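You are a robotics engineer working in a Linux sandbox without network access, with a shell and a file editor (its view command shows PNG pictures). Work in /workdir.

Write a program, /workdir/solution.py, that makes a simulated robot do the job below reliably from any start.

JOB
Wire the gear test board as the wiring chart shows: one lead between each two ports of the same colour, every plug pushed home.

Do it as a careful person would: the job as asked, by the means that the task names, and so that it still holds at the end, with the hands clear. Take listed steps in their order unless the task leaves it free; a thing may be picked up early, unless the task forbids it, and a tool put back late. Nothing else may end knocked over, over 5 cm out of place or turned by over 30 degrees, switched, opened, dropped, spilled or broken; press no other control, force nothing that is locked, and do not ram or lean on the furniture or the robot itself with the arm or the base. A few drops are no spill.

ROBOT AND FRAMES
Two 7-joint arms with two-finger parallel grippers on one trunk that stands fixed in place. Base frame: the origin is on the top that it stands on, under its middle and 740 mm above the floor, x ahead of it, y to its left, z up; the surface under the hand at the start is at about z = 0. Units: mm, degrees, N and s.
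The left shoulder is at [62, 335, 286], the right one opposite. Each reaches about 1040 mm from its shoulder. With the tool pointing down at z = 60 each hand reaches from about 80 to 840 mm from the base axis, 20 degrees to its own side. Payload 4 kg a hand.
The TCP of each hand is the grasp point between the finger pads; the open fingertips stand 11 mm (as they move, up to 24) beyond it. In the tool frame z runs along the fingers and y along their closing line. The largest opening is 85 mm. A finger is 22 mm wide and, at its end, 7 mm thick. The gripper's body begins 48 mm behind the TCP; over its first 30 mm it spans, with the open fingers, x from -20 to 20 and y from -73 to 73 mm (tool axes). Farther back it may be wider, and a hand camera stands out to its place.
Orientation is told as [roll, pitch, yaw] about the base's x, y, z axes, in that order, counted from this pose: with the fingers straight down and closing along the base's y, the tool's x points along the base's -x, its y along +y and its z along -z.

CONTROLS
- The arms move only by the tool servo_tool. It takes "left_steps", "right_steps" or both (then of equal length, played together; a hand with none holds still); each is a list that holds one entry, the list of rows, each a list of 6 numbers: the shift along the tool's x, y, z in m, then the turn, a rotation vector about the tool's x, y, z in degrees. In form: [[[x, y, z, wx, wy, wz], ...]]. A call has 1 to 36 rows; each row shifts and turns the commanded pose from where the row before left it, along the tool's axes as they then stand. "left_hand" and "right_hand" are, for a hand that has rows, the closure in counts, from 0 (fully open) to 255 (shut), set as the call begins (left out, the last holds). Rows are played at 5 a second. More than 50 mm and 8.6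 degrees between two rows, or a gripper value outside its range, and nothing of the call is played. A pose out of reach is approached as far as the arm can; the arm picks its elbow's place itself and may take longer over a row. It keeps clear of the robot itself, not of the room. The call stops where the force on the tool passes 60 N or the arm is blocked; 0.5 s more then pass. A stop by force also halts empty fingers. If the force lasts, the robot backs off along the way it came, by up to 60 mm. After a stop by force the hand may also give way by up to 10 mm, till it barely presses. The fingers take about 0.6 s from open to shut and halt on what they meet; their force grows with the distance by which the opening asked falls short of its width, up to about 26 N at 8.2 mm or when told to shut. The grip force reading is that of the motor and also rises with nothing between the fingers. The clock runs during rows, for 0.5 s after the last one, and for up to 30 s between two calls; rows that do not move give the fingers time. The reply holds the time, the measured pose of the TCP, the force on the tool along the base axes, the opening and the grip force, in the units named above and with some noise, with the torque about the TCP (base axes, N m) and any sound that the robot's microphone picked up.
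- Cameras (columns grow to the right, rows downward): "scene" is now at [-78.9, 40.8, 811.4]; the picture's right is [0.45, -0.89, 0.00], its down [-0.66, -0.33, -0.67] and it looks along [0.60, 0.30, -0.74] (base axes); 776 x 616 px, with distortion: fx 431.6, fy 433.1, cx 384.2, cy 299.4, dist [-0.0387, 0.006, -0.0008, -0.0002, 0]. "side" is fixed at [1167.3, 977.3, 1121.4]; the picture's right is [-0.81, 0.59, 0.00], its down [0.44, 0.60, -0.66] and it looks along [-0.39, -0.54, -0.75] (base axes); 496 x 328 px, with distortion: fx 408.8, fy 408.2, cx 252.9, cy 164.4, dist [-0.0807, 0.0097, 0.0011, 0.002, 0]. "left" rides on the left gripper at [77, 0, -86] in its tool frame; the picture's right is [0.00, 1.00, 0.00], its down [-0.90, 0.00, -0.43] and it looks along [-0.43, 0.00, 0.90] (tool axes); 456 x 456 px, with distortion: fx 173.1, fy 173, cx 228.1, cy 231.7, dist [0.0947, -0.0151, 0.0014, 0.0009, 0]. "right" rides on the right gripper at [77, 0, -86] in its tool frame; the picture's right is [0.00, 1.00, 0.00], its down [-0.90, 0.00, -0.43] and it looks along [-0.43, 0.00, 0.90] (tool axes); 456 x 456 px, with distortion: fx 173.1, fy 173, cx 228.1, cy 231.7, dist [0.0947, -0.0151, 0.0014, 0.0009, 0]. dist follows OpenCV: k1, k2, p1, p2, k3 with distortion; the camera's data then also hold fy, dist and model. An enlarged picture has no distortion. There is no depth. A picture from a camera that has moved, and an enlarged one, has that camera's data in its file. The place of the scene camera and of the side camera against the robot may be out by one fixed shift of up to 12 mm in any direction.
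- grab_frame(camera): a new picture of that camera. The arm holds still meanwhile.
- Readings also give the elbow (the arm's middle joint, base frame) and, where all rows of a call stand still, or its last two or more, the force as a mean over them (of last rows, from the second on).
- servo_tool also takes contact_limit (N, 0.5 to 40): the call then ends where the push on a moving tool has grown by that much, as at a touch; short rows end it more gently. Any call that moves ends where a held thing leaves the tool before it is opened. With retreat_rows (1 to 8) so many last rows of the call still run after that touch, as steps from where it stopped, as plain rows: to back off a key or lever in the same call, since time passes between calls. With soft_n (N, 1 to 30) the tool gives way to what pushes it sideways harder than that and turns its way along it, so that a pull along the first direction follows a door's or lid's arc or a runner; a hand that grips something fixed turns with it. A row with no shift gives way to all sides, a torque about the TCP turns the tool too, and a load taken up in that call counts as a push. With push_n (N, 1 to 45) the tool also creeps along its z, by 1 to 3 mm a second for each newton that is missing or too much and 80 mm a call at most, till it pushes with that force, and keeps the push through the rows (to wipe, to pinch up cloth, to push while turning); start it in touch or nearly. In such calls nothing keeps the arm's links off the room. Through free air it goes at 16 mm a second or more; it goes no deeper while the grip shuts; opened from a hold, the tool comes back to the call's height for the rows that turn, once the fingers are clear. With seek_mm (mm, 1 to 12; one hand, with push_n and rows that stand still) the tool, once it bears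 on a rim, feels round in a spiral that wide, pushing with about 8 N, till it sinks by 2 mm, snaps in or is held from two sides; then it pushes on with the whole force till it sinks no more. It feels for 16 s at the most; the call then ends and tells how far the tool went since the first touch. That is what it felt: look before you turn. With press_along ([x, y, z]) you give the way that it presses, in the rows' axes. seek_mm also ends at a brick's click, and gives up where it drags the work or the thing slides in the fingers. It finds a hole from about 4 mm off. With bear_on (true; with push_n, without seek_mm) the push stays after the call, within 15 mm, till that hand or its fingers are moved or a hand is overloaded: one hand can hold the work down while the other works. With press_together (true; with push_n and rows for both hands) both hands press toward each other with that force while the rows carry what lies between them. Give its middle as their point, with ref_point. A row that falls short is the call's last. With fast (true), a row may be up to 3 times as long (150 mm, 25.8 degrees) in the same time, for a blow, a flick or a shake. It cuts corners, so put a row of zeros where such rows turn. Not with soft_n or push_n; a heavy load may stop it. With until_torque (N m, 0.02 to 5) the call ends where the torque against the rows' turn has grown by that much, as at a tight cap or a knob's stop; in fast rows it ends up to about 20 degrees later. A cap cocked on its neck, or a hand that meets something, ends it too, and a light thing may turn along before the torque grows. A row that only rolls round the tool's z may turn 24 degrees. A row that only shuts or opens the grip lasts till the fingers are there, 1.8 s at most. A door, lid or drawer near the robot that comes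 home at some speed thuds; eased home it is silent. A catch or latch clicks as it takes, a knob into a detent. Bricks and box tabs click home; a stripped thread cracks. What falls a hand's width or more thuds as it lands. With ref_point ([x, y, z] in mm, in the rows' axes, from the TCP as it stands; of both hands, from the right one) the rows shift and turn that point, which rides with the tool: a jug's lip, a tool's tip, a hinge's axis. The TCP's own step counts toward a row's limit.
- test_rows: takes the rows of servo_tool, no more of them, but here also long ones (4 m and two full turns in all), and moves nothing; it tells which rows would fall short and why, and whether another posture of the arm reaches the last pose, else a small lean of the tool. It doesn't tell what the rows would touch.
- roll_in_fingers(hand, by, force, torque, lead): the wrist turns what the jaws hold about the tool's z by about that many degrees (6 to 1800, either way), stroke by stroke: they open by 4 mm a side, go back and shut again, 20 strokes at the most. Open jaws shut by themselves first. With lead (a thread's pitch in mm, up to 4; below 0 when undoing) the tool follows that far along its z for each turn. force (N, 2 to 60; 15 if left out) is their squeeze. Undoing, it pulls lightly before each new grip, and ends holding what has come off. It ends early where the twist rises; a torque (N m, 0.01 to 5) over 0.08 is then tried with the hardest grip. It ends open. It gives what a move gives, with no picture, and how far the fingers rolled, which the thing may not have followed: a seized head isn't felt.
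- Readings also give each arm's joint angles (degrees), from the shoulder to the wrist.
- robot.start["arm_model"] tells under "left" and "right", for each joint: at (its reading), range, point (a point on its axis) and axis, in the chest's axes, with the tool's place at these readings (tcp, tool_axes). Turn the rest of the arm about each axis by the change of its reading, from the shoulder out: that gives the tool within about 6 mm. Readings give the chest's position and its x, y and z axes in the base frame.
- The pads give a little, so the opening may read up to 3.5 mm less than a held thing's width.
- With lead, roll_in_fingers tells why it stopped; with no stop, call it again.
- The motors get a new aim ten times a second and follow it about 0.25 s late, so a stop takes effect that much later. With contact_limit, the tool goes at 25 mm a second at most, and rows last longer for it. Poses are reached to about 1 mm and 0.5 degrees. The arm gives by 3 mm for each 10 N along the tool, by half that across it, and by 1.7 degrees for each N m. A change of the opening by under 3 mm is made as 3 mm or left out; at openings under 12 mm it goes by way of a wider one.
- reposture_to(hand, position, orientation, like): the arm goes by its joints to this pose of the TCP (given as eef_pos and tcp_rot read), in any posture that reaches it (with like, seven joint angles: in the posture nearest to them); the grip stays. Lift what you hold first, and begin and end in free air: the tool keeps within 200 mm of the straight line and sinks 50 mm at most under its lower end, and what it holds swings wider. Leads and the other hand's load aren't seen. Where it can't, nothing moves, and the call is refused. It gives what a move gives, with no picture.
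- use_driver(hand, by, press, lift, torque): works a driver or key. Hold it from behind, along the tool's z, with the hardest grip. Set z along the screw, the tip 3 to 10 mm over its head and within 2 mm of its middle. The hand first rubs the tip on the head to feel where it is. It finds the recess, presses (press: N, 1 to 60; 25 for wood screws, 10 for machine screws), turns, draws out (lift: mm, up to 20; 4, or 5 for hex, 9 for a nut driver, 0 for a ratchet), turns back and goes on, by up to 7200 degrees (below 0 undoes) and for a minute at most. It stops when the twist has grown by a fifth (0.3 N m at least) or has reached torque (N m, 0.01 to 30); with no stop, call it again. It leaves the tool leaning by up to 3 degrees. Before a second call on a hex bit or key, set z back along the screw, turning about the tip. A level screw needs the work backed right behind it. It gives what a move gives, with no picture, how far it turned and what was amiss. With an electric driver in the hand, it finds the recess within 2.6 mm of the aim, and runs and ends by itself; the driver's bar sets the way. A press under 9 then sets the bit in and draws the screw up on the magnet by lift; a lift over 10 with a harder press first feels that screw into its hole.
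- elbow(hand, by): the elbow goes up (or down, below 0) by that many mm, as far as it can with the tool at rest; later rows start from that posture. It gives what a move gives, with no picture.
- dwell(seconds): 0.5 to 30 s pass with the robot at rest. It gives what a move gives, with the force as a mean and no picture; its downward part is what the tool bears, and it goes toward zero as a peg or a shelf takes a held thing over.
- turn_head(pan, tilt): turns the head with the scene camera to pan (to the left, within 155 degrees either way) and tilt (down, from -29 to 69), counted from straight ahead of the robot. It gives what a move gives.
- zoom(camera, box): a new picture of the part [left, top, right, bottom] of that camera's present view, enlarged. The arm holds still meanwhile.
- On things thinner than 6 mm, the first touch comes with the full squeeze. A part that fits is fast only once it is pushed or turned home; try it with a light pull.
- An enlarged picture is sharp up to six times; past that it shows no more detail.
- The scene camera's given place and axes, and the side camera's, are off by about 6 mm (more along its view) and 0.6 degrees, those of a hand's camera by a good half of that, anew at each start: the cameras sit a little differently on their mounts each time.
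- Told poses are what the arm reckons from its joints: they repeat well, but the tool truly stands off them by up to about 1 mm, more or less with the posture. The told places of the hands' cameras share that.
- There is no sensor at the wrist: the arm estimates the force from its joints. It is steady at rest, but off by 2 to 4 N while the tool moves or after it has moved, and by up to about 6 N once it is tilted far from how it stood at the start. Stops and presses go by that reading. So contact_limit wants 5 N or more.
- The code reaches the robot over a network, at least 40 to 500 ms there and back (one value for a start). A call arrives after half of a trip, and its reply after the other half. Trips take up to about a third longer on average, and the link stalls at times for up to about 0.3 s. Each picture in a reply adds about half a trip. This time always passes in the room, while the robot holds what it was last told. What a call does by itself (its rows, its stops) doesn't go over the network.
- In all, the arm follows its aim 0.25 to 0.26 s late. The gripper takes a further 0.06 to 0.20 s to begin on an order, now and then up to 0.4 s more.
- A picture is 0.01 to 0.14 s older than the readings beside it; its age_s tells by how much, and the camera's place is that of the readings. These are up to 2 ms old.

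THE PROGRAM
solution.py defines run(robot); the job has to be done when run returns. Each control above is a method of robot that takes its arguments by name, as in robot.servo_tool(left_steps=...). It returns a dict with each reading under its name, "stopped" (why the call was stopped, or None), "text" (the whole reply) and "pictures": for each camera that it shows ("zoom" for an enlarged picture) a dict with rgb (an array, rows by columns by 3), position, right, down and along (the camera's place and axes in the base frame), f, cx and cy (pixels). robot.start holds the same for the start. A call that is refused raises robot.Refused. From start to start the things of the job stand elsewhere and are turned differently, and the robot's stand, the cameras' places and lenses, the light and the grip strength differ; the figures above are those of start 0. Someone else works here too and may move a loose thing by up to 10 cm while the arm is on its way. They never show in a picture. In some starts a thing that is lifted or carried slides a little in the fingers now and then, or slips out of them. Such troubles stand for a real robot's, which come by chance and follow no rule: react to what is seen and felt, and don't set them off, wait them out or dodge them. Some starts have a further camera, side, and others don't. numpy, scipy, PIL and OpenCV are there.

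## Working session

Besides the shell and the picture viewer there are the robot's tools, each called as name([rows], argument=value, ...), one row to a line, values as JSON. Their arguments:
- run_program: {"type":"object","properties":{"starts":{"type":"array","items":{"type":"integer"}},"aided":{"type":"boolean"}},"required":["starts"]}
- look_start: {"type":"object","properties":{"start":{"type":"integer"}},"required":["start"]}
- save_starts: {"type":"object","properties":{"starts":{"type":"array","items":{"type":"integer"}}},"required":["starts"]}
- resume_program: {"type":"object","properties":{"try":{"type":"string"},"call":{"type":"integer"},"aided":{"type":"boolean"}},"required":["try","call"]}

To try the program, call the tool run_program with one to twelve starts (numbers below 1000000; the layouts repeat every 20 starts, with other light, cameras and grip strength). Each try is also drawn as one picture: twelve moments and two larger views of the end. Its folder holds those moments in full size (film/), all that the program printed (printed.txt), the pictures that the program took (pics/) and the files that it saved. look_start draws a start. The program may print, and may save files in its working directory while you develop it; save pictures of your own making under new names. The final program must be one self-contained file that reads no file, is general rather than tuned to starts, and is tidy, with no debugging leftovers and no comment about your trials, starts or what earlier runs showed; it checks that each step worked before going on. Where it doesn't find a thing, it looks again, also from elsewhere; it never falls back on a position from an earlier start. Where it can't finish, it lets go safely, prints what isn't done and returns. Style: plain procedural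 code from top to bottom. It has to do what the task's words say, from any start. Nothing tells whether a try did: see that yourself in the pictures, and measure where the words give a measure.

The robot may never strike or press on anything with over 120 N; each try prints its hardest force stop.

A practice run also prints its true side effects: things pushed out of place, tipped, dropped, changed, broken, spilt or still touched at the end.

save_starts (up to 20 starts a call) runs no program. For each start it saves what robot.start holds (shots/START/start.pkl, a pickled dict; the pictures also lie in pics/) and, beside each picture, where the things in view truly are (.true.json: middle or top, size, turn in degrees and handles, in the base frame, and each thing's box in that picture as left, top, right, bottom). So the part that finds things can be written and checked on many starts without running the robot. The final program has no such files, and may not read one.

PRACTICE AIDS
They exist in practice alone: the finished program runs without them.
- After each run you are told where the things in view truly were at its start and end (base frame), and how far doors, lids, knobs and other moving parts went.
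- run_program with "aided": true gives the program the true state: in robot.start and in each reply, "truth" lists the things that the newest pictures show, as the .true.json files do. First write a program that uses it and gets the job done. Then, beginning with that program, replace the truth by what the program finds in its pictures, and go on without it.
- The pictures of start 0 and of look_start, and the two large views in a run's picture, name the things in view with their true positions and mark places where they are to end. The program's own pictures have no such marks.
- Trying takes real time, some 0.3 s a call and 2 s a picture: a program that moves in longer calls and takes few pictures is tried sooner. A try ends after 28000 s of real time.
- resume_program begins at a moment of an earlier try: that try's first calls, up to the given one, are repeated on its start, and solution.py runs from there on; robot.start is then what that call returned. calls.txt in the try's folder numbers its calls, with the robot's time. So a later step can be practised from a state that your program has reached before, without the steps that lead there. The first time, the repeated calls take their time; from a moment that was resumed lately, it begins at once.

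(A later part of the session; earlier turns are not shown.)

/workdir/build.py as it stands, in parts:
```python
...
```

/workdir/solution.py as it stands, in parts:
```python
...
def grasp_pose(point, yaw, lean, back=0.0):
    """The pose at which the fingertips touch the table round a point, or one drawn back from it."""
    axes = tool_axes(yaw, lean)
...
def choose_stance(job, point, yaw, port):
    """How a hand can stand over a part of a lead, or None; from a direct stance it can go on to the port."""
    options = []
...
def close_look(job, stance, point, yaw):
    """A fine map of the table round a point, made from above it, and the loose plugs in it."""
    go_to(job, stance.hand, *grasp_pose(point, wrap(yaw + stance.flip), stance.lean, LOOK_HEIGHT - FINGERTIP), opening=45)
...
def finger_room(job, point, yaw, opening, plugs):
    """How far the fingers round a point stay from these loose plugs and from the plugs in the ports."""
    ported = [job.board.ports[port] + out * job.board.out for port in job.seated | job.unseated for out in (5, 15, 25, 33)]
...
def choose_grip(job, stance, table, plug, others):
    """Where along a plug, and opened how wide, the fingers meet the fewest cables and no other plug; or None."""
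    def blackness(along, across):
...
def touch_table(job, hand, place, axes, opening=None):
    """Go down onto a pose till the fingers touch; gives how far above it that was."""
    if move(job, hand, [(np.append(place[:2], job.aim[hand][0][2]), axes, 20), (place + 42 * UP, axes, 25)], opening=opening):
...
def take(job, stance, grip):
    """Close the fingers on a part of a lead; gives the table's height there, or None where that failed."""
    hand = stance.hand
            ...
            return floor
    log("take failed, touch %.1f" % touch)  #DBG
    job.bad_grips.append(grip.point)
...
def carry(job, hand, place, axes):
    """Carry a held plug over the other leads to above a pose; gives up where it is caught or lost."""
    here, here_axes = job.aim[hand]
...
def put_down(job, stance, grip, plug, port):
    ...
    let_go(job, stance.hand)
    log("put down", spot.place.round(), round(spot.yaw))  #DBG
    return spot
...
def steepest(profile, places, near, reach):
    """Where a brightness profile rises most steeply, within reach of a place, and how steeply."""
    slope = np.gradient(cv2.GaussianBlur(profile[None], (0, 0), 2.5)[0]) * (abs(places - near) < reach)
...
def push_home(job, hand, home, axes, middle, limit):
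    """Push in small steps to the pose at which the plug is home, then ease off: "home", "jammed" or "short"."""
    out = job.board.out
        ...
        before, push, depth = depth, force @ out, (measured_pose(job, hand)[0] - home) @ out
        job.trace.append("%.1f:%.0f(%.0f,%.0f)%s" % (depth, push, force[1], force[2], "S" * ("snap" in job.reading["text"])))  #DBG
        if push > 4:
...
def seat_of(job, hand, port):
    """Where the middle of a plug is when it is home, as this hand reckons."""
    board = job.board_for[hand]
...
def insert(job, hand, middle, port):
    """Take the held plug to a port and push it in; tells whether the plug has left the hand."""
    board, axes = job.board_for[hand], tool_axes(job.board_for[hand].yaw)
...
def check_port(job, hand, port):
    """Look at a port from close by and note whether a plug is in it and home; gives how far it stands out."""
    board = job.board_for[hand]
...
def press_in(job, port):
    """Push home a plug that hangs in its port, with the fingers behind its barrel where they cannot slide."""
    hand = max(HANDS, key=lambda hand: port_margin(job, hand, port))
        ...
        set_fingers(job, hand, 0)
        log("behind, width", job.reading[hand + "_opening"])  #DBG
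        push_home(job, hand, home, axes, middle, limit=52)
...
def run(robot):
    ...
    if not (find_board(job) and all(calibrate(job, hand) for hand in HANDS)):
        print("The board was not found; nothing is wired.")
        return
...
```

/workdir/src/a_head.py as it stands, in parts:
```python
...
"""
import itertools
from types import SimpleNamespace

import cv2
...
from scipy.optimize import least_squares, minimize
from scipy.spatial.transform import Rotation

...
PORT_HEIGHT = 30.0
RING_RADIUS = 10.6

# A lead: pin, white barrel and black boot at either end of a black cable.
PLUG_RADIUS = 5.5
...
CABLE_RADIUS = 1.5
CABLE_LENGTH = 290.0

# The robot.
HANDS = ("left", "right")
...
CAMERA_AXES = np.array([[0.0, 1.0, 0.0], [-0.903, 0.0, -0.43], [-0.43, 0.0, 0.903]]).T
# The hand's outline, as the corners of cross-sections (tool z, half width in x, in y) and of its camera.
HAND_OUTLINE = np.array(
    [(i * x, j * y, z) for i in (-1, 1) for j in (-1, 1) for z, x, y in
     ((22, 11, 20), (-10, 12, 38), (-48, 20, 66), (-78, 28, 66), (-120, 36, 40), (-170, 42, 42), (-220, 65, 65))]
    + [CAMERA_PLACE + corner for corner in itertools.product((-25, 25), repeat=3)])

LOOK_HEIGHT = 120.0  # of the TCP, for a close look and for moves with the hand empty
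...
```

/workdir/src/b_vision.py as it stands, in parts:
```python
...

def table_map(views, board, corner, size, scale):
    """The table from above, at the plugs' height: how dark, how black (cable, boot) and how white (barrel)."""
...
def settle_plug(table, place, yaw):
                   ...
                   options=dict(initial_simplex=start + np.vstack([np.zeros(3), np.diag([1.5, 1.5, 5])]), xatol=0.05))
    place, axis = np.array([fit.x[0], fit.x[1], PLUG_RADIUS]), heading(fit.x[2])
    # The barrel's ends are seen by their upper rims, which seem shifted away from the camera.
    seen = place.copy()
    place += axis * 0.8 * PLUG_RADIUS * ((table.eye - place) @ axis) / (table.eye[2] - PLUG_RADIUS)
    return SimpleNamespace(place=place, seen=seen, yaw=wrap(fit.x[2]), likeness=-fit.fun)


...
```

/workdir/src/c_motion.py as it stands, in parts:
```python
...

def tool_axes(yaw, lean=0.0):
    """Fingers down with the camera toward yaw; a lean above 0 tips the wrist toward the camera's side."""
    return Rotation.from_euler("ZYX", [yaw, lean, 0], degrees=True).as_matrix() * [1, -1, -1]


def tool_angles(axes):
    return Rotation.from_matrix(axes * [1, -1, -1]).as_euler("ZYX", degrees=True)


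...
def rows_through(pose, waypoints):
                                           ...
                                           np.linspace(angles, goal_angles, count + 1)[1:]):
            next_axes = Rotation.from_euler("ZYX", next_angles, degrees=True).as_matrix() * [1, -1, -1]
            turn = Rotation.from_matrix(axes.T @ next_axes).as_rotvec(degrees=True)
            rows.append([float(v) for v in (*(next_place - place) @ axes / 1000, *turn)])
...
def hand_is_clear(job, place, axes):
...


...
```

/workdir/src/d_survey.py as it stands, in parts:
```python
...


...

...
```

View /workdir/v/m.png

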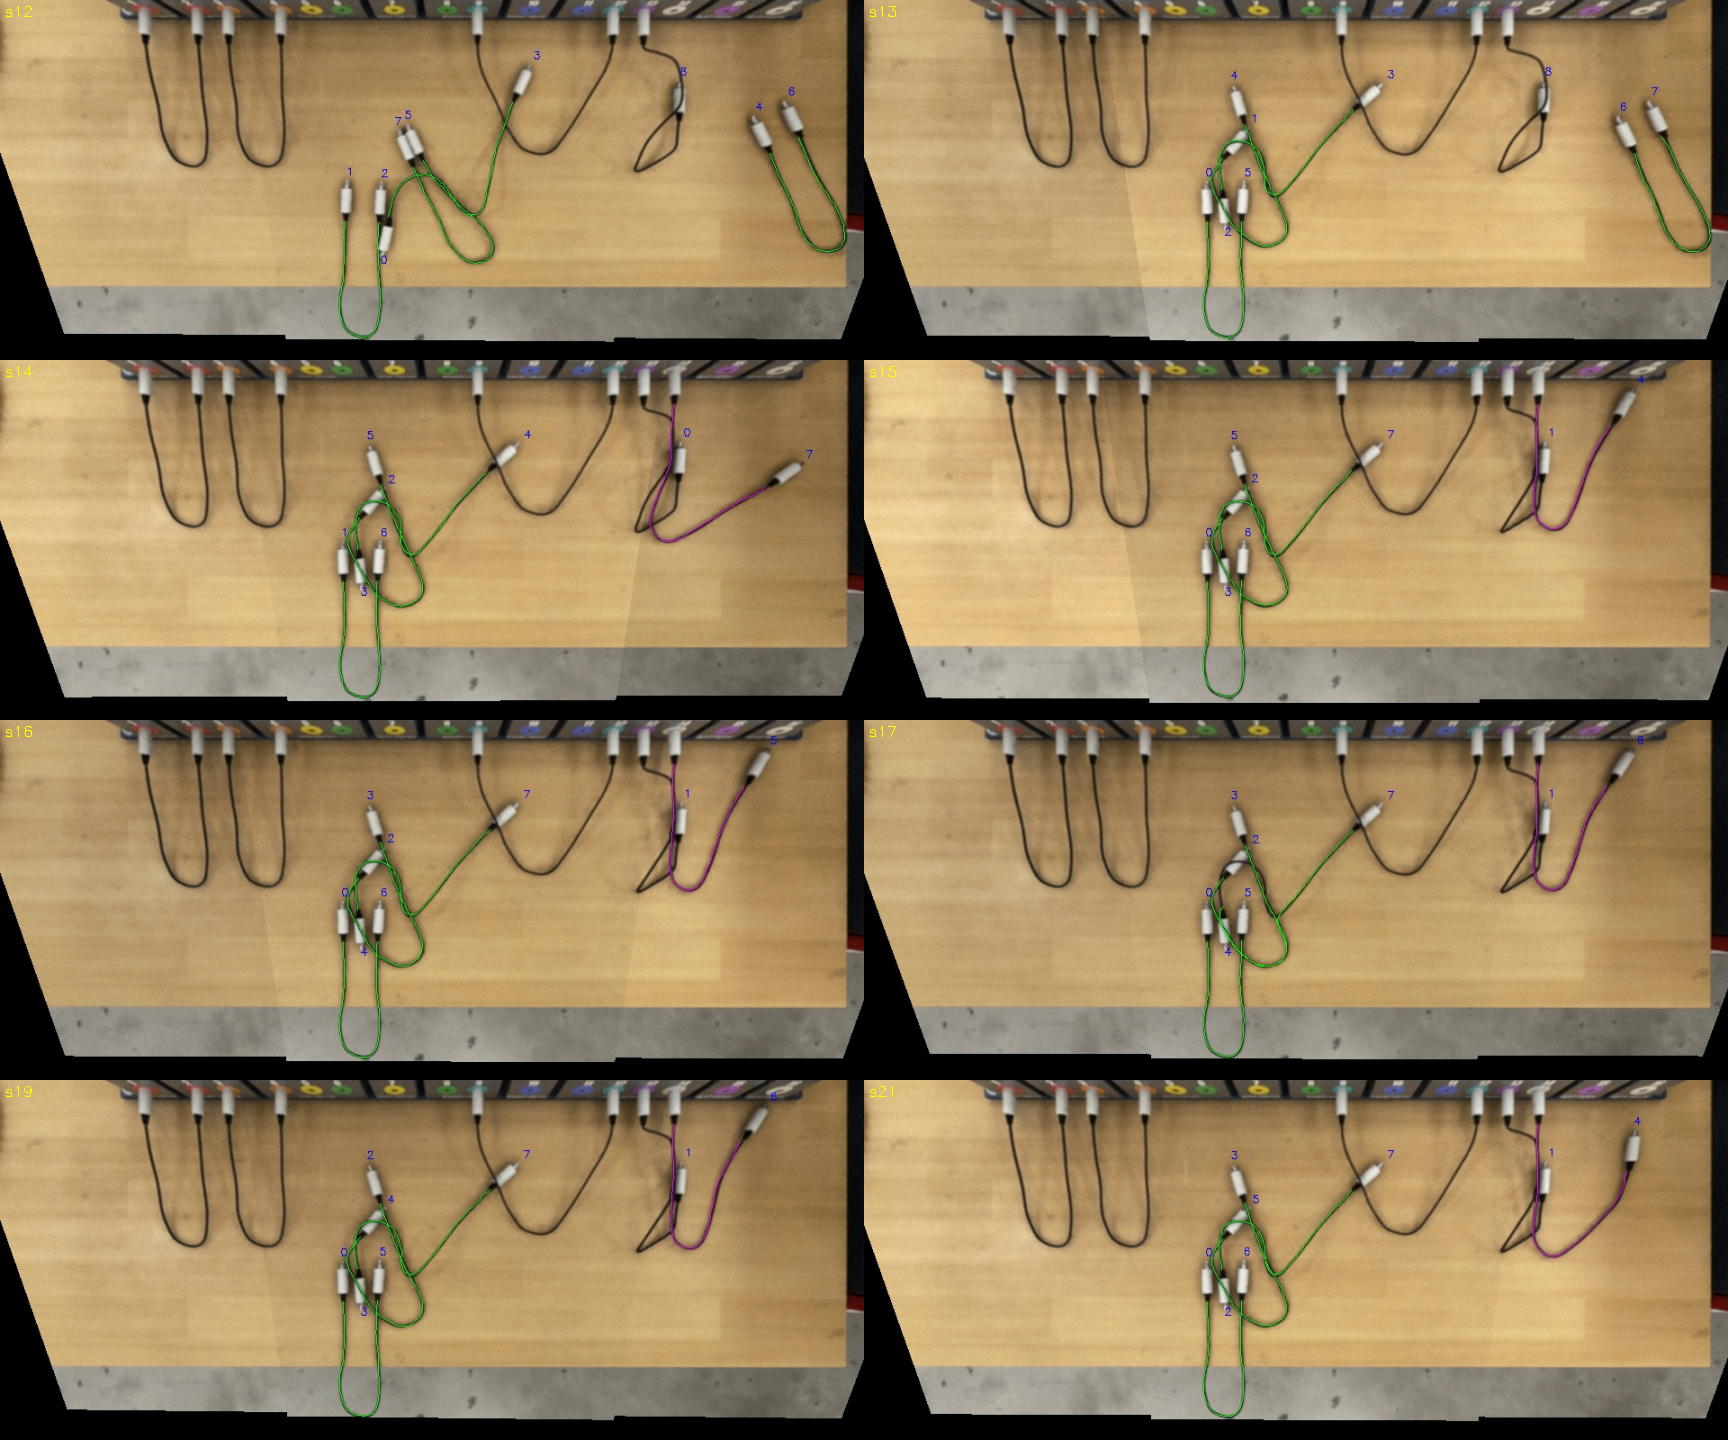

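```bash
cd /workdir && cp -r src src_010 && python - <<'E'
def edit(f,*pairs):
    t=open(f).read()
    for a,b in pairs:
        assert t.count(a)==1,(f,a,t.count(a))
        t=t.replace(a,b)
    open(f,'w').write(t)
open('ed.py','w').write('''def edit(f,*pairs):
    f='/workdir/src/'+f
    t=open(f).read()
    for a,b in pairs:
        assert t.count(a)==1,(f,a,t.count(a))
        t=t.replace(a,b)
    open(f,'w').write(t)
''')
edit('src/a_head.py',
('''RING_RADIUS = 10.6
''','''RING_RADIUS = 10.6
MECH_PORT, MECH_ROLL = 15, 22.0  # the rear mech stands over this port; the hand gets by it rolled to the side
'''),
('''# The hand's outline, as the corners of cross-sections (tool z, half width in x, in y) and of its camera.
HAND_OUTLINE = np.array(
    [(i * x, j * y, z) for i in (-1, 1) for j in (-1, 1) for z, x, y in
     ((22, 11, 20), (-10, 12, 38), (-48, 20, 66), (-78, 28, 66), (-120, 36, 40), (-170, 42, 42), (-220, 65, 65))]
    + [CAMERA_PLACE + corner for corner in itertools.product((-25, 25), repeat=3)])
''','''# The hand's outline: the corners of its cross-sections (tool z, half width in x, in y), its camera and its rear box.
HAND_OUTLINE = np.array(
    [(i * x, j * y, z) for i in (-1, 1) for j in (-1, 0, 1) for z, x, y in
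     ((22, 11, 20), (-10, 13, 38), (-48, 17, 66), (-78, 21, 66), (-102, 38, 38), (-170, 38, 38), (-220, 60, 60))]
    + [CAMERA_PLACE + corner for corner in itertools.product((-25, 25), repeat=3)]
    + list(itertools.product([-56], (-22, 0, 22), (-84, -123))))
'''))
edit('src/c_motion.py',
('''def tool_axes(yaw, lean=0.0):
    """Fingers down with the camera toward yaw; a lean above 0 tips the wrist toward the camera's side."""
    return Rotation.from_euler("ZYX", [yaw, lean, 0], degrees=True).as_matrix() * [1, -1, -1]


def tool_angles(axes):
    return Rotation.from_matrix(axes * [1, -1, -1]).as_euler("ZYX", degrees=True)
''','''def tool_axes(yaw, roll=0.0, lean=0.0):
    """Fingers down with the camera toward yaw; the wrist rolls to the right of that way and leans toward it."""
    return Rotation.from_euler("ZXY", [yaw, roll, lean], degrees=True).as_matrix() * [1, -1, -1]


def tool_angles(axes):
    return Rotation.from_matrix(axes * [1, -1, -1]).as_euler("ZXY", degrees=True)
'''),
('''            next_axes = Rotation.from_euler("ZYX", next_angles, degrees=True).as_matrix() * [1, -1, -1]
''','''            next_axes = tool_axes(*next_angles)
'''),
('''    tops = np.max([60 * (on_board & (out < 4)), 115 * (on_board & (out < -4)),
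                   190 * (on_board & (out < -22) & (along > 600)),
''','''    tops = np.max([64 * (on_board & (out < 4)), 92 * (on_board & (out < -3)), 116 * (on_board & (out < -10)),
                   184 * ((out < -11) & (abs(along - PORT_SPACING[MECH_PORT]) < 25)),
'''),
('''    picture = job.robot.zoom(camera=hand, box=[int(v) for v in box])["pictures"]["zoom"]
    job.shots += 1  #DBG
    return make_view(picture, job.mount[hand])
''','''    reply = job.robot.zoom(camera=hand, box=[int(v) for v in box])
    job.shots, job.truth = job.shots + 1, reply.get("truth")  #DBG
    return make_view(reply["pictures"]["zoom"], job.mount[hand])
'''))
edit('src/d_survey.py',
('tool_axes(job.board.yaw, -8)','tool_axes(job.board.yaw, lean=-8)'),
('''    if not shown.all() or barrel < 2 * boot or barrel < 0.66 * np.median(red[edge - 28:edge - 4]):
        return None
    # The boot hides the barrel's end up to its own upper edge.
    end = slide_to_height(view.eye, board.ports[port] + depths[edge] * board.out, board.origin[2] + 3.8)
    return (end - board.origin) @ board.out - 2 * BARREL_HALF - SEAT_GAP
''','''    # The boot hides the barrel's end up to its own upper edge.
    end = slide_to_height(view.eye, board.ports[port] + depths[edge] * board.out, board.origin[2] + 3.8)
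    gap = (end - board.origin) @ board.out - 2 * BARREL_HALF - SEAT_GAP
    is_plug = barrel > 2 * boot and barrel > 0.66 * np.median(red[edge - 28:edge - 4])
    return gap if shown.all() and is_plug and gap < 11 else None
'''))
E
python - <<'E'
t=open('/workdir/src/d_survey.py').read()
head=t[:t.index('def survey(job, views):')]
tail='''def pairing_costs(job, plugs, anchors, traces):
    """How unlike the two ends of one lead any two of the loose plugs and half-wired ports are."""
    # One more item stands in for an end that is not seen.
    cost = np.full((len(traces) + len(traces) % 2,) * 2, UNTRACED)
    for i, ends in enumerate(traces):
        for j, (value, _) in ends.items():
            back = traces[j].get(i, (UNTRACED,))[0] if i < len(plugs) else value
            cost[i, j] = cost[j, i] = min((min(value, UNTRACED) + min(back, UNTRACED)) / 2, min(value, back) + 4)
    for (i, one), (j, other) in itertools.permutations(enumerate(plugs), 2):
        gap = other.place - one.place
        if abs(wrap(one.yaw - other.yaw)) < 8 and abs(gap @ heading(one.yaw)) < 6 and 32 < np.linalg.norm(gap) < 44:
            cost[i, j] -= 4
        if any(same_plug(one, a) and same_plug(other, b) for lead in job.leads for a, b in (lead, lead[::-1])):
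            cost[i, j] -= 4
    for (i, plug), (j, port) in itertools.product(enumerate(plugs), enumerate(anchors, len(plugs))):
        if job.partner[port] in job.tails and same_plug(plug, job.tails[job.partner[port]], 15, 40):
            cost[i, j] = cost[j, i] = cost[i, j] - 4
    return cost


def survey(job, views):
    """Note the loose leads as pairs of plugs, and the loose ends of half-wired leads by the ports they go to."""
    table = job.table = table_map(views, job.board, board_point(job, -20, -180, 0), (400, 960), 1.0)
    plugs, taken = loose_plugs(job, table), job.seated | job.unseated
    anchors = [port for port in taken if job.partner[port] not in taken]
    traces = [trace_cable(table, plug.place + PLUG_HALF * heading(plug.yaw), plug.yaw, plugs) for plug in plugs]
    traces += [trace_cable(table, job.board.ports[port] + (BARREL_HALF + PLUG_HALF) * job.board.out, job.board.yaw, plugs)
               for port in anchors]
    cost = pairing_costs(job, plugs, anchors, traces)
    pairs = [tuple(sorted(pair)) for pair in cheapest_pairing(cost, range(len(cost)))[1]]
    sure = [pair for pair in pairs if cost[pair] < UNTRACED - 2]
    # With all the plugs in sight, the two ends that are left over belong together.
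    if len(plugs) + len(taken) == len(job.partner) and len(sure) >= len(pairs) - 1:
        sure = pairs
    else:
        job.poor_surveys += 1
    job.plugs, job.leads, job.tails = plugs, [], {}
    for i, j in sure:
        if i >= len(plugs) or j >= len(traces):
            continue
        cable = traces[i][j][1] if j in traces[i] else traces[j][i][1][::-1] if i in traces[j] else None
        plugs[i].cable = cable
        if j < len(plugs):
            plugs[j].cable = None if cable is None else cable[::-1]
            plugs[i].mate, plugs[j].mate = plugs[j], plugs[i]
            job.leads.append((plugs[i], plugs[j]))
        else:
            anchor = anchors[j - len(plugs)]
            plugs[i].mate = make_plug(job.board.ports[anchor] + BARREL_HALF * job.board.out, job.board.yaw)
            job.tails[job.partner[anchor]] = plugs[i]
    log_survey(job, views, table, plugs, anchors, cost, job.leads, job.tails)  #DBG


def loop_line(job, pair):
    """Roughly where the cable of a wired pair of ports will run, seen from above."""
    first, last = PORT_SPACING[list(pair)]
    turn = np.linspace(0, np.pi, 40)
    out = 36 + (140 - 0.2 * (last - first)) * np.sin(turn) ** 0.8
    along = (first + last) / 2 - (last - first) / 2 * np.sign(np.cos(turn)) * abs(np.cos(turn)) ** 0.6
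    return job.board.origin + out[:, None] * job.board.out + along[:, None] * job.board.along


def crowding(plug, line, room):
    """From 0 to 1, how close a line of points comes to a plug's barrel."""
    if line is None:
        return 0.0
    offsets = line[:, :2] - plug.place[:2]
    gaps = np.hypot(np.maximum(abs(offsets @ heading(plug.yaw)[:2] - 3) - 12, 0), offsets @ heading(plug.yaw + 90)[:2])
    return float(np.clip((room - gaps.min()) / (0.6 * room), 0, 1))


def plug_line(plug):
    return plug.place + np.linspace(-PLUG_HALF, PLUG_HALF, 9)[:, None] * heading(plug.yaw)


def hemmed_in(job, plug):
    """From 0 to 1, how little room other plugs and cables leave for the fingers at a plug."""
    others = [other for other in job.plugs if other is not plug]
    return max([crowding(plug, plug_line(other), 28) for other in others]
               + [crowding(plug, other.cable[:40], 14) for other in others if other.cable is not None], default=0.0)


def cables_cross(one, other):
    return one.cable is not None and other.cable is not None and cdist(one.cable[:, :2], other.cable[:, :2]).min() < 5


def failures(job, plug):
    return sum(same_plug(plug, failed, 15, 30) for failed in job.setbacks)


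def plan_next(job, leads, pairs):
    """The lead and pair of ports to wire next, in an order that drags little and keeps loose plugs uncovered."""
    loops = [loop_line(job, pair) for pair in pairs]
    own = np.zeros((len(leads), len(pairs)))
    covers = np.zeros((len(pairs), len(leads)))
    blocks = np.zeros((len(leads), len(leads)))
    for i, lead in enumerate(leads):
        middle = np.mean([board_coordinates(job, plug.place)[1] for plug in lead])
        for k, pair in enumerate(pairs):
            own[i, k] = ((middle - PORT_SPACING[list(pair)].mean()) / 70) ** 2
            covers[k, i] = 4 * sum(crowding(plug, loops[k], 32) for plug in lead)
        hemmed = min(hemmed_in(job, plug) for plug in lead)
        for j, other in enumerate(leads):
            if j != i:
                blocks[i, j] = 8 * hemmed * cables_cross(lead[0], other[0]) + sum(
                    3 * crowding(plug, other[0].cable, 16) + 3 * sum(crowding(plug, plug_line(near), 24) for near in other)
                    for plug in lead)
    setbacks = [3 * sum(failures(job, plug) for plug in lead) for lead in leads]
    known = {}

    def cheapest(left, open_pairs):
        if not left or not open_pairs:
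            return 0.0, None, None
        if (left, open_pairs) not in known:
            options = []
            covered = covers[:, left].sum(1)
            for i in left:
                blocked = blocks[i, left].sum() + setbacks[i] * (len(left) == len(leads))
                rest = tuple(j for j in left if j != i)
                for k in open_pairs:
                    later = cheapest(rest, tuple(m for m in open_pairs if m != k))[0]
                    options.append((own[i, k] + covered[k] - covers[k, i] + blocked + 0.98 * later, i, k))
            known[left, open_pairs] = min(options)
        return known[left, open_pairs]

    total, i, k = cheapest(tuple(range(len(leads))), tuple(range(len(pairs))))
    log("plan total %.1f own %.1f" % (total, own[i, k]), "pair", pairs[k])  #DBG
    return leads[i], pairs[k]


def first_plug(job, lead, pair):
    """Which plug of a lead goes first, and to which port of the pair, so that its cable does not cover the other."""
    ends = sorted(lead, key=lambda plug: board_coordinates(job, plug.place)[1])
    options = []
    for plug, port, side in zip(ends, pair, (-1, 1)):
        away = side * (PORT_SPACING[port] - board_coordinates(job, plug.mate.place)[1])
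        cost = max(35 - away, 0) + 0.2 * max(away - 100, 0) + 50 * hemmed_in(job, plug) + 60 * failures(job, plug)
        options.append((cost, port, plug))
    return min(options, key=lambda option: option[:2])[:0:-1]


def next_task(job):
    """The plug to take next and its port, or None; a half-wired lead is finished first, unless that keeps failing."""
    pairs = [pair for pair in job.pairs if not set(pair) & (job.seated | job.unseated)]
    if job.tails:
        port = min(job.tails, key=lambda port: job.tries[port])
        if job.tries[port] < 4 or not (job.leads and pairs):
            return job.tails[port], port
    return first_plug(job, *plan_next(job, job.leads, pairs)) if job.leads and pairs else None
'''
open('/workdir/src/d_survey.py','w').write(head+tail)
import sys; sys.path.insert(0,'/workdir')
from ed import edit
edit('a_head.py',('CABLE_LENGTH = 290.0\n','CABLE_LENGTH = 290.0\nUNTRACED = 40.0  # the cost of pairing two ends between which no cable was traced\n'),
 ('from scipy.spatial.transform','from scipy.spatial.distance import cdist\nfrom scipy.spatial.transform'),
 ('import itertools\n','import itertools\nfrom collections import Counter\n'))
edit('b_vision.py',('''def table_map(views''','''def make_plug(place, yaw):
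    """A plug whose boot points toward yaw; its cable's path and the lead's other plug are filled in once known."""
    return SimpleNamespace(place=place, yaw=wrap(yaw), cable=None, mate=None)


def table_map(views'''),
('''    place, axis = np.array([fit.x[0], fit.x[1], PLUG_RADIUS]), heading(fit.x[2])
    # The barrel's ends are seen by their upper rims, which seem shifted away from the camera.
    seen = place.copy()
    place += axis * 0.8 * PLUG_RADIUS * ((table.eye - place) @ axis) / (table.eye[2] - PLUG_RADIUS)
    return SimpleNamespace(place=place, seen=seen, yaw=wrap(fit.x[2]), likeness=-fit.fun)
''','''    seen, axis = np.array([fit.x[0], fit.x[1], PLUG_RADIUS]), heading(fit.x[2])
    # The barrel's ends are seen by their upper rims, which seem shifted away from the camera.
    plug = make_plug(seen + axis * 0.8 * PLUG_RADIUS * ((table.eye - seen) @ axis) / (table.eye[2] - PLUG_RADIUS), fit.x[2])
    plug.seen, plug.likeness = seen, -fit.fun
    return plug
'''))
E
cat > /workdir/src/e_handle.py <<'E'


# ---------------------------------------------------------------- taking a plug and putting it down

def grasp_pose(stance, point, yaw, back=0.0):
    """The pose at which the fingertips touch the table round a point, or one drawn back from it."""
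    axes = tool_axes(wrap(yaw + stance.flip), stance.roll, stance.lean)
    tip = np.append(point[:2], FINGER_HALF * abs(axes[2, 0]) + (FINGER_THICKNESS + 8.5) * abs(axes[2, 1]))
    return tip - (FINGERTIP + back) * axes[:, 2], axes


def can_take(job, stance, point, yaw):
    poses = [grasp_pose(stance, point, yaw, back) for back in (0, LOOK_HEIGHT - FINGERTIP)]
    poses.append((np.append(poses[0][0][:2], LOOK_HEIGHT), poses[0][1]))
    return all(arm_margin(job, stance.hand, *pose) > 0 and hand_is_clear(job, *pose) for pose in poses)


def port_axes(board, port, lean=0.0):
    return tool_axes(board.yaw, MECH_ROLL * (port == MECH_PORT), lean)


def port_margin(job, hand, port, lean=0.0):
    return arm_margin(job, hand, board_point(job, 50, PORT_SPACING[port], 50), port_axes(job.board, port, lean))


def choose_stance(job, point, yaw, port):
    """How a hand can stand over a part of a lead, or None; from a direct stance it can go on to the port."""
    options = []
    for hand, flip, roll, lean in itertools.product(HANDS, (0, 180), (0, -6, 6, -11, 11), (0, -9, 9, -17, 17, -25, 25, -33, 33)):
        stance = SimpleNamespace(hand=hand, flip=flip, roll=roll, lean=lean)
        if can_take(job, stance, point, yaw):
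            spare = min(port_margin(job, hand, port), arm_margin(job, hand, *grasp_pose(stance, point, yaw)))
            stance.direct = flip == 0 and lean == 0 and spare > 0
            stance.cost = (3 * (not stance.direct) + flip / 180 + abs(lean) / 8 + abs(roll) / 4
                           - np.clip(spare, 0, 40) / 40 + 0.3 * (hand == "right"))
            options.append(stance)
    return min(options, key=lambda option: option.cost, default=None)


def close_look(job, stance, point, yaw):
    """A fine map of the table round a point, made from above it, and the loose plugs in it."""
    go_to(job, stance.hand, *grasp_pose(stance, point, yaw, LOOK_HEIGHT - FINGERTIP), opening=45)
    table = table_map([view_of(job, stance.hand, point, 60)], job.board, point - 65, (130, 130), 3.0)
    return table, loose_plugs(job, table)


def finger_room(job, point, yaw, opening, plugs):
    """How far the fingers round a point stay from these loose plugs and from the plugs in the ports."""
    ported = [job.board.ports[port] + out * job.board.out for port in job.seated | job.unseated for out in (5, 15, 25, 33)]
    room = np.inf
    for bodies, thickness in ((ported, 16), ([p for plug in plugs for p in plug_line(plug)[1:-1]], FINGER_THICKNESS)):
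        offsets = np.reshape(bodies, (-1, 3)) - point
        along = np.maximum(abs(offsets @ heading(yaw)) - FINGER_HALF, 0)
        across = np.maximum(abs(offsets @ heading(yaw + 90)) - opening / 2 - thickness, 0)
        room = min(room, np.hypot(along, across).min(initial=np.inf) - PLUG_RADIUS)
    return room


def choose_grip(job, stance, table, plug, others):
    """Where along a plug, and opened how wide, the fingers meet the fewest cables and no other plug; or None."""
    def blackness(along, across):
        points = plug_points(plug.seen, plug.yaw, along, across)
        return min((read_map(table, table.black, points) > 0.6).sum() / 12, 1.0)

    options = []
    for station, opening in itertools.product((-15, -10, -5, 1, 3, 5, 7, 9, 11, 16, 22, 28), (21.5, 16.5, 27.0)):
        point = plug.place + station * heading(plug.yaw)
        room = finger_room(job, point, plug.yaw, opening, others)
        if room < 0.5 or not can_take(job, stance, point, plug.yaw):
            continue
        along = np.arange(station - FINGER_HALF - 1, station + FINGER_HALF + 1.1)
        inner, outer = opening / 2, opening / 2 + FINGER_THICKNESS
        over = blackness(along[abs(along) < BARREL_HALF - 1.5], np.arange(-4, 4.1))
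        between = max(blackness(along, side * np.arange(6.5, inner + 0.6)) for side in (-1, 1))
        under = max(blackness(along, side * np.arange(inner + 1, outer + 1.1)) for side in (-1, 1))
        direct = stance.direct and 0 < station < 12
        cost = (10 * over + 3 * between + under + 3 * (not direct) + 0.4 * max(5 - room, 0)
                + 0.08 * abs(station - 5) + 0.06 * abs(opening - 21.5) + 0.012 * opening * abs(stance.roll)
                + 4 * sum(np.linalg.norm(point - place) < 5 for place in job.bad_grips))
        options.append(SimpleNamespace(cost=cost, stance=stance, point=point, yaw=plug.yaw, station=station, opening=opening,
                                       direct=direct, beside=max(between, under) > 0.2 and station < 20))
    best = min(options, key=lambda option: option.cost, default=None)
    return best if best and best.cost < 9 + 0.2 * abs(stance.roll) else None


def choose_cable_grip(job, plug, port):
    """A free stretch of a plug's cable, as near to the plug as may be, with the stance for it; or None."""
    if plug.cable is None:
        return None
    clutter = np.argwhere(job.table.dark > 0.7) / job.table.scale + job.table.corner
    options = []
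    for k in range(3, 34, 2):
        point, run_on = plug.cable[k], plug.cable[k + 2] - plug.cable[k - 2]
        yaw = np.degrees(np.arctan2(run_on[1], run_on[0]))
        stance = choose_stance(job, point, yaw, port)
        if stance and point[2] < 8 and finger_room(job, point, yaw, 16.5, job.plugs) > 1:
            offsets = clutter - slide_to_height(job.table.eye, point, PLUG_RADIUS)[:2]
            along, across = abs(offsets @ heading(yaw)[:2]), abs(offsets @ heading(yaw + 90)[:2])
            crossing = min(((along < 13) & (across > 4) & (across < 16)).sum() / 15, 1.0)
            cost = (6 * crossing + k / 6 + abs(stance.lean) / 10 + abs(stance.roll) / 2 + stance.flip / 180
                    + 4 * sum(np.linalg.norm(point - place) < 10 for place in job.bad_grips))
            options.append(SimpleNamespace(cost=cost, stance=stance, point=point, yaw=yaw, station=PLUG_HALF + 4 * k,
                                           opening=16.5, direct=False, beside=False))
    return min(options, key=lambda option: option.cost, default=None)


def touch_table(job, hand, place, axes, opening=None):
    """Go down onto a pose till the fingers touch; gives how far above it that was."""
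    if move(job, hand, [(np.append(place[:2], job.aim[hand][0][2]), axes, 20), (place + 42 * UP, axes, 25)], opening=opening):
        move(job, hand, [(place + 6 * UP, axes, 5), (place - 4 * UP, axes, 1.3)], contact_limit=6)
    return measured_pose(job, hand)[0][2] - place[2]


def let_go(job, hand):
    set_fingers(job, hand, 18)
    place, axes = job.aim[hand]
    place = place - 12 * axes[:, 2]
    move(job, hand, [(place, axes, 12), (np.append(place[:2], max(place[2], LOOK_HEIGHT)), axes, 20)])


def take(job, grip):
    """Close the fingers on a part of a lead; gives the table's height there, or None where that failed."""
    hand, upright = grip.stance.hand, grip.stance.lean == grip.stance.roll == 0
    place, axes = grasp_pose(grip.stance, grip.point, grip.yaw)
    touch = touch_table(job, hand, place, axes, grip.opening)
    floor = touch if abs(touch) < 1.2 and upright and not grip.beside else job.table_height[hand]
    job.table_height[hand] = floor
    if touch < floor + 4.2:
        # Cables that lie beside the plug are to pass under the fingertips.
        rise = 0.3 if grip.station > 20 or not upright else 3.2 if grip.beside else 1.1
        move(job, hand, [(place + max(touch + 0.3, floor + rise) * UP, axes, 5)])
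        set_fingers(job, hand, 0)
        width = job.reading[hand + "_opening"]
        log_take(grip, touch, floor, width)  #DBG
        if 9.5 < width < 12.2 or (not grip.direct and 0.6 < width < 16):
            return floor
    log("take failed, touch %.1f" % touch)  #DBG
    job.bad_grips.append(grip.point)
    let_go(job, hand)
    return None


def carry(job, hand, place, axes):
    """Carry a held plug over the other leads to above a pose; gives up where it is caught or lost."""
    here, here_axes = job.aim[hand]
    above = np.append(place[:2], CARRY_HEIGHT)
    leave, arrive = (np.append(point[:2], CARRY_HEIGHT) + max(55 - board_coordinates(job, point)[0], 0) * job.board.out
                     for point in (here, place))
    return move(job, hand, [(leave, here_axes, 12), (arrive, axes, 12), (above, axes, 12)], contact_limit=9)


def unwound_yaw(job, grip, plug, port):
    """The held part's yaw, counted so that turning it back to zero leaves the cable without a coil."""
    if plug.cable is None or abs(grip.yaw) < 120:
        return grip.yaw
    steps = np.diff(plug.cable[max(int(grip.station - PLUG_HALF) // 4, 0):], axis=0)
    headings = np.unwrap(np.arctan2(steps[:, 1], steps[:, 0]))
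    way = plug.mate.yaw + 180 * np.sign(job.partner[port] - port) - np.degrees(headings[-1] - headings[0])
    return grip.yaw if grip.yaw * way > 0 or abs(way) < 90 else grip.yaw + 360 * np.sign(way)


def free_spot(job, grip, plug, port):
    """A clear place near the port from which a hand can take the plug straight to it, and the pose that lays it there."""
    table, stance = job.table, grip.stance
    clutter = ((table.dark > 0.6) | (table.white > 0.6)).astype(np.uint8)
    own = plug_line(plug) if plug.cable is None else np.vstack([plug_line(plug), plug.cable[:25]])
    cv2.polylines(clutter, [np.rint((own[:, :2] - table.corner)[:, ::-1]).astype(np.int32)], False, 0, 15)
    room = cv2.distanceTransform(1 - clutter, cv2.DIST_L2, 3)
    yaw = wrap(np.clip(wrap(grip.yaw + stance.flip) - unwound_yaw(job, grip, plug, port), -120, 120) - stance.flip)
    mate_along, side = board_coordinates(job, plug.mate.place)[1], np.sign(port - job.partner[port])
    options = []
    for out, along in itertools.product(range(60, 150, 10), PORT_SPACING[port] + np.arange(-150, 151, 10)):
        spot = board_point(job, out, along, PLUG_RADIUS)
        cramped = max(30 - read_map(table, room, plug_points(spot, yaw, [-15, 0, 15], [0])).min(), 0)
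        # A plug that is laid past its mate coils the cable; one laid far from it stretches the cable.
        cost = ((cramped / 6) ** 2 + abs(along - PORT_SPACING[port]) / 50 + np.linalg.norm(spot - plug.place) / 60
                + min(max(50 - side * (along - mate_along), 0) / 8, 8) + max(np.linalg.norm(spot - plug.mate.place) - 170, 0) / 10
                + 3 * sum(np.linalg.norm(spot - place) < 25 for bad_port, place in job.bad_spots if bad_port == port))
        if -60 < along < 710:
            options.append((cost, out, along))
    for _, out, along in sorted(options):
        spot = board_point(job, out, along, PLUG_RADIUS)
        point = spot + min(grip.station, 60) * heading(yaw)
        takers = [SimpleNamespace(hand=hand, flip=0, roll=0, lean=0) for hand in HANDS if port_margin(job, hand, port) > 0]
        if any(can_take(job, taker, spot + 15 * heading(yaw), yaw) for taker in takers):
            for lean in (stance.lean, stance.lean / 2, stance.lean / 4):
                layer = SimpleNamespace(hand=stance.hand, flip=stance.flip, roll=0, lean=lean)
                if can_take(job, layer, point, yaw):
                    return grasp_pose(layer, point, yaw)
    nearer = grip.point + 0.3 * (board_point(job, 90, 330, 0) - grip.point)
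    return grasp_pose(stance, nearer if can_take(job, stance, nearer, grip.yaw) else grip.point, grip.yaw)


def put_down(job, grip, plug, port):
    """Lay the held plug down on a free spot; gives the plug as it should lie now."""
    hand = grip.stance.hand
    job.bad_spots.append((port, plug.place))
    place, axes = free_spot(job, grip, plug, port)
    if not carry(job, hand, place, axes):
        here, axes = job.aim[hand]
        place = np.append(here[:2], place[2])
    if hand_is_clear(job, place, axes):
        touch_table(job, hand, place, axes)
    let_go(job, hand)
    yaw = tool_angles(axes)[0] - grip.stance.flip
    laid = make_plug(np.append((place + FINGERTIP * axes[:, 2] - min(grip.station, 60) * heading(yaw))[:2], PLUG_RADIUS), yaw)
    laid.mate = plug.mate
    if port in job.tails:
        job.tails[port] = laid
    log("put down", laid.place.round(), round(laid.yaw))  #DBG
    return laid


# ---------------------------------------------------------------- plugging in

def steepest(profile, places, near, reach):
    """Where a brightness profile rises most steeply, within reach of a place, and how steeply."""
    slope = np.gradient(cv2.GaussianBlur(profile[None], (0, 0), 2.5)[0]) * (abs(places - near) < reach)
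    return places[slope.argmax()], slope.max()


def held_plug(view, tcp, axes, middle):
    """The held plug's middle in the tool's axes and how far its pin dips; None where it has slid or is gone."""
    back, side, down = axes.T
    centre, steps = tcp + axes @ middle, np.arange(-24, 24, 0.1)

    def brightness(points):
        return np.log(colours_at(view, points)[0].mean(0)[:, 2] + 30)

    strip = centre + np.linspace(-1.2, 1.2, 7)[:, None, None] * side + steps[:, None] * back
    rear, rear_slope = steepest(-brightness(strip - 3.8 * down), steps, BARREL_HALF, 7)
    front, front_slope = steepest(brightness(strip - 5.0 * down), steps, -BARREL_HALF, 7)
    across = brightness(centre + (front + np.linspace(1, 2.5, 7))[:, None, None] * back + steps[:, None] * side)
    flanks = steepest(across, steps, -PLUG_RADIUS, 1.5)[0], steepest(-across, steps, PLUG_RADIUS, 1.5)[0]
    aside = np.mean(flanks) if abs(np.ptp(flanks) - 2 * PLUG_RADIUS) < 0.9 else 0.0
    # A plug that its cable held up by the boot looks short to the slanting camera; its front lay on the table.
    dip = (2 * BARREL_HALF + 0.65 - rear + front) / 0.275
    nose = front + 0.65 + 0.087 * dip
    log("held dip %.1f nose %.1f aside %.1f" % (dip, nose + 13, aside), np.round([rear_slope, front_slope], 2))  #DBG
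    if min(rear_slope, front_slope) < 0.04 or not -4 < dip < 17 or abs(nose + BARREL_HALF - 0.08 * dip) > 2:
        return None
    dip = dip if dip > 2.5 else 0.0
    return middle + [nose + BARREL_HALF, aside, -BARREL_HALF * np.sin(np.radians(dip))], dip


def find_hole(view, board, port):
    """How far the middle of a port's hole, found by its bright rim, lies from where it is reckoned to be."""
    angles = np.linspace(0, 2 * np.pi, 36, endpoint=False)
    unit = np.stack([np.cos(angles), np.sin(angles)], -1)
    face = np.array([board.along, UP])
    shifts = np.stack(np.meshgrid(*[np.arange(-2.5, 2.51, 0.1)] * 2), -1).reshape(-1, 1, 2)
    inside, rim = (colours_at(view, board.ports[port] + (shifts + radius * unit) @ face)[0].min(-1) for radius in (2.85, 3.45))
    score = np.percentile(np.log((rim + 20) / (inside + 20)), 30, axis=1)
    log("hole", shifts[score.argmax(), 0].round(2), round(float(score.max()), 2))  #DBG
    return shifts[score.argmax(), 0] @ face * (score.max() > 0.3)


def push_home(job, hand, home, axes, middle, limit):
    """Push in small steps to the pose at which the plug is home, then ease off: "home", "jammed" or "short"."""
    out = job.board.out
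    rest = np.array(job.reading[hand + "_wrist_force"], float)
    aimed = depth = (measured_pose(job, hand)[0] - home) @ out
    push, aside, first_touch, snapped, outcome = 0.0, np.zeros(3), None, None, "short"
    job.trace = []  #DBG
    for _ in range(30):
        # The aim leads by what the arm gives under the push, and yields to the hole sideways.
        aimed -= 4 if depth > 14 else 2.5 if push > 3 or depth < 8 else 1.8
        shift, turn = arm_give(job, hand, home + depth * out + axes @ middle, -(max(push, 0) + 2 * (depth < 14)) * out)
        aim = home + aside + shift + (aimed - shift @ out) * out, Rotation.from_rotvec(turn).as_matrix() @ axes
        if not move(job, hand, [(*aim, 10)], loaded=True):
            break
        force = job.reading[hand + "_wrist_force"] - rest
        before, push, depth = depth, force @ out, (measured_pose(job, hand)[0] - home) @ out
        job.trace.append("%.1f:%.0f(%.0f,%.0f)%s" % (depth, push, force[1], force[2], "S" * ("snap" in job.reading["text"])))  #DBG
        if push > 4:
            aside = np.clip(aside + 0.1 * (force - push * out), -2, 2)
        if snapped is not None and (before - depth < 0.5 or push > snapped + 6 or depth < -1.5):
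            break
        if snapped is None and "snap" in job.reading["text"]:
            snapped, outcome = push, "home"
        elif snapped is None:
            if first_touch is None and push > 3:
                first_touch = depth, push
            stuck = first_touch and push > first_touch[1] + 11 and first_touch[0] - depth < 0.06 * (push - first_touch[1])
            if (depth > 7.3 and (stuck or push > 22)) or (depth > 11.5 and push > 9):
                outcome = "jammed"
                break
            if depth < -2 or push > limit:
                break
    log("push", outcome, aside.round(1), " ".join(job.trace))  #DBG
    move(job, hand, [(measured_pose(job, hand)[0], axes, 6)], loaded=True)
    return outcome


def seat_of(job, hand, port):
    """Where the middle of a plug is when it is home, as this hand reckons."""
    board = job.board_for[hand]
    return np.append(board.ports[port, :2], PORT_HEIGHT + job.table_height[hand]) + (BARREL_HALF + SEAT_GAP) * board.out


def insert(job, hand, middle, port):
    """Take the held plug to a port and push it in; tells whether the plug has left the hand."""
    board, seat = job.board_for[hand], seat_of(job, hand, port)
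    axes = port_axes(board, port)
    ready = seat - axes @ middle + 17.5 * board.out
    if not (carry(job, hand, ready, axes) and move(job, hand, [(ready, axes, 8), (ready, axes, 8)], contact_limit=9)):
        return False
    tcp, held_axes = measured_pose(job, hand)
    view = view_of(job, hand, tcp + held_axes @ middle - 8 * board.out, 38)
    log_held(job, tcp + held_axes @ middle)  #DBG
    lie = held_plug(view, tcp, held_axes, middle)
    if lie is None or port_margin(job, hand, port, lie[1]) < 0:
        return False
    middle, axes = lie[0], port_axes(board, port, lie[1])
    # The picture tells the hole's place well only across the fingers.
    home = seat - axes @ middle + find_hole(view, board, port) @ axes[:, 1] * axes[:, 1]
    if lie[1]:
        move(job, hand, [(home + 17.5 * board.out, axes, 4)] * 2)
    outcome = push_home(job, hand, home, axes, middle, limit=PUSH_LIMIT)
    if outcome == "jammed":
        move(job, hand, [(home + 22 * board.out, axes, 5)])
        return False
    let_go(job, hand)
    (job.seated if outcome == "home" else job.unseated).add(port)
    return True


def check_port(job, hand, port):
    """Look at a port from close by and note whether a plug is in it and home; gives how far it stands out."""
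    board = job.board_for[hand]
    go_to(job, hand, board_point(job, 35, PORT_SPACING[port], LOOK_HEIGHT), tool_axes(board.yaw), opening=45)
    gap = standing_out(view_of(job, hand, board.ports[port] + 20 * board.out, 45), board, port)
    log("check", port, job.shots, gap)  #DBG
    job.seated.discard(port)
    job.unseated.discard(port)
    if gap is not None:
        (job.seated if gap < 1.5 else job.unseated).add(port)
    return gap


def press_in(job, port):
    """Push home a plug that hangs in its port, with the fingers behind its barrel where they cannot slide."""
    hand = max(HANDS, key=lambda hand: port_margin(job, hand, port))
    gap = check_port(job, hand, port)
    if port not in job.unseated:
        return
    out, axes = job.board_for[hand].out, port_axes(job.board_for[hand], port)
    middle = np.array([-BARREL_HALF - FINGER_HALF, 0, FINGERTIP - 7])
    home = seat_of(job, hand, port) - axes @ middle
    behind = home + (gap + 1.5) * out
    move(job, hand, [(behind - back * axes[:, 2], axes, 20) for back in (70, 20)], opening=18)
    if move(job, hand, [(behind, axes, 5)], contact_limit=6):
        set_fingers(job, hand, 0)
        log("behind, width", job.reading[hand + "_opening"])  #DBG
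        push_home(job, hand, home, axes, middle, limit=52)
    let_go(job, hand)
    check_port(job, hand, port)


def wire(job, plug, port):
    """Bring a plug from the table into a port, laying it down in between where needed; tells whether it got there."""
    tolerance = 7, 15
    for _ in range(3):
        stance, grip = choose_stance(job, plug.place + 6 * heading(plug.yaw), plug.yaw, port), None
        log("wire", port, plug.place.round(), round(plug.yaw), stance and list(vars(stance).values()))  #DBG
        if stance:
            table, near = close_look(job, stance, plug.place, plug.yaw)
            log_close(job, table, near, plug)  #DBG
            seen = [other for other in near if same_plug(other, plug, *tolerance)]
            if len(seen) != 1:
                return False
            seen[0].cable, seen[0].mate, plug = plug.cable, plug.mate, seen[0]
            grip = choose_grip(job, stance, table, plug, [other for other in near if other is not plug])
        if grip is None:
            grip = choose_cable_grip(job, plug, port)
            if grip and go_to(job, grip.stance.hand, *grasp_pose(grip.stance, grip.point, grip.yaw, LOOK_HEIGHT - FINGERTIP)):
                if take(job, grip) is not None:
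                    put_down(job, grip, plug, port)
            return False
        floor = take(job, grip)
        if floor is None:
            return False
        tcp, axes = measured_pose(job, stance.hand)
        if grip.direct and insert(job, stance.hand, (plug.place + floor * UP - tcp) @ axes * [1, 0, 1], port):
            return True
        plug, tolerance = put_down(job, grip, plug, port), (12, 35)
    return False


# ---------------------------------------------------------------- the job

def doubtful_ports(job, views):
    """The ports whose plugs are not known to be home, or do not look it in an overview."""
    gaps = {port: standing_out(clearest_view(views, job.board.ports[port]), job.board, port) for port in job.seated}
    return sorted(job.unseated | {port for port, gap in gaps.items() if gap is None or gap > 2.6})


def wire_board(job):
    views = overview(job)
    job.pairs = pair_ports(job, views)
    job.partner = {port: mate for pair in job.pairs for port, mate in (pair, pair[::-1])}
    idle = 0
    while len(job.seated) < len(job.partner) and sum(job.tries.values()) < 36 and idle < 4:
        survey(job, views)
        task = next_task(job)
        idle = 0 if task else idle + 1
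        if task:
            job.tries[task[1]] += 1
            if not wire(job, *task):
                job.setbacks.append(task[0])
        views = overview(job)
        doubtful = doubtful_ports(job, views)
        for port in doubtful:
            press_in(job, port)
        if doubtful:
            views = overview(job)


def run(robot):
    job = SimpleNamespace(robot=robot, reading=robot.start, aim={}, working="left", board=None, board_for={},
                          mount={hand: np.zeros(6) for hand in HANDS}, table_height={hand: 0.0 for hand in HANDS},
                          seated=set(), unseated=set(), leads=[], tails={}, poor_surveys=0,
                          tries=Counter(), setbacks=[], bad_grips=[], bad_spots=[])
    job.shots = 0  #DBG
    raise_arms(job)
    if not (find_board(job) and all(calibrate(job, hand) for hand in HANDS)):
        print("The board was not found; nothing is wired.")
        return
    wire_board(job)
    survey(job, overview(job))  #DBG
    print("seated", len(job.seated), "setbacks", len(job.setbacks), "put downs", len(job.bad_spots))  #DBG
E
cat >> /workdir/src/z_debug.py <<'E'


def log_take(grip, touch, floor, width):
    log("take c%.1f st%d op%d%s%s touch %.1f floor %.1f width %.1f" % (grip.cost, grip.station, grip.opening, " direct" * bool(grip.direct), " beside" * bool(grip.beside), touch, floor, width),
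        *([grip.point.round(), round(grip.yaw), list(vars(grip.stance).values())] if grip.station > 30 else []))


def log_held(job, centre):
    things = job.truth["things"] if isinstance(job.truth, dict) else job.truth or []
    near = [t for t in things if t["name"] == "white plug" and np.linalg.norm(t["centre"] - centre) < 15]
    log("shot", job.shots, [((t["centre"] - centre).round(1), t.get("tilt"), t.get("yaw")) for t in near])
E
cd /workdir && python build.py && python -m pyflakes solution.py 2>/dev/null | head; cat > lg.py <<'E'
import sys,re
# usage: lg.py run [from-survey [to-survey]]  compact log; routine lines are dropped unless 'all' is given
args=[a for a in sys.argv[1:] if a!='all']; full='all' in sys.argv
run=args[0]; lo=int(args[1]) if len(args)>1 else 0; hi=int(args[2]) if len(args)>2 else 999
blocks=[[]]
for l in open(f'runs/{run}/log.txt'):
    if l.startswith('SURVEY'): blocks.append([])
    if l.startswith('    '):
        m=re.search(r'stopped in.*?: (.{0,60})',l)
        g=re.search(r'goal \[.*?, .*?, (.*?)\]',l)
        if m and not (float(g.group(1))<26 and 'changed by' in m.group(1)): blocks[-1].append('  STOP '+re.sub(r' q \[.*','',l.strip())+' '+m.group(1)[:45])
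    else: blocks[-1].append(l.rstrip())
for n,b in enumerate(blocks):
    if not lo<=n<=hi or not b: continue
    t='\n'.join(b)
    routine=n>0 and t.count('\nwire')==1 and 'push home' in t and 'STOP' not in t and 'check' not in t
    if routine and not full and len(args)==1: continue
    for l in b:
        if l.startswith('SURVEY'):
            gaps=re.findall(r'\((\d+), (None|-?[\d.]+)\)',l[l.index('gaps'):])
            l=l[:l.index('gaps')]+' '.join(f'{p}:{g}' for p,g in gaps if g=='None' or float(g)>1.7)
            l=l.replace(', ',',')
        if l.startswith(('hole','plan','pairs')) and not full: continue
        if l.startswith('push home') and not full: l='push home '+l.split()[-1]
        if l.startswith('calib'): l=re.sub(r'\[[\d, ]*\]','',l,1)
        print(l[:230])
E
```

```text
1211 lines
```

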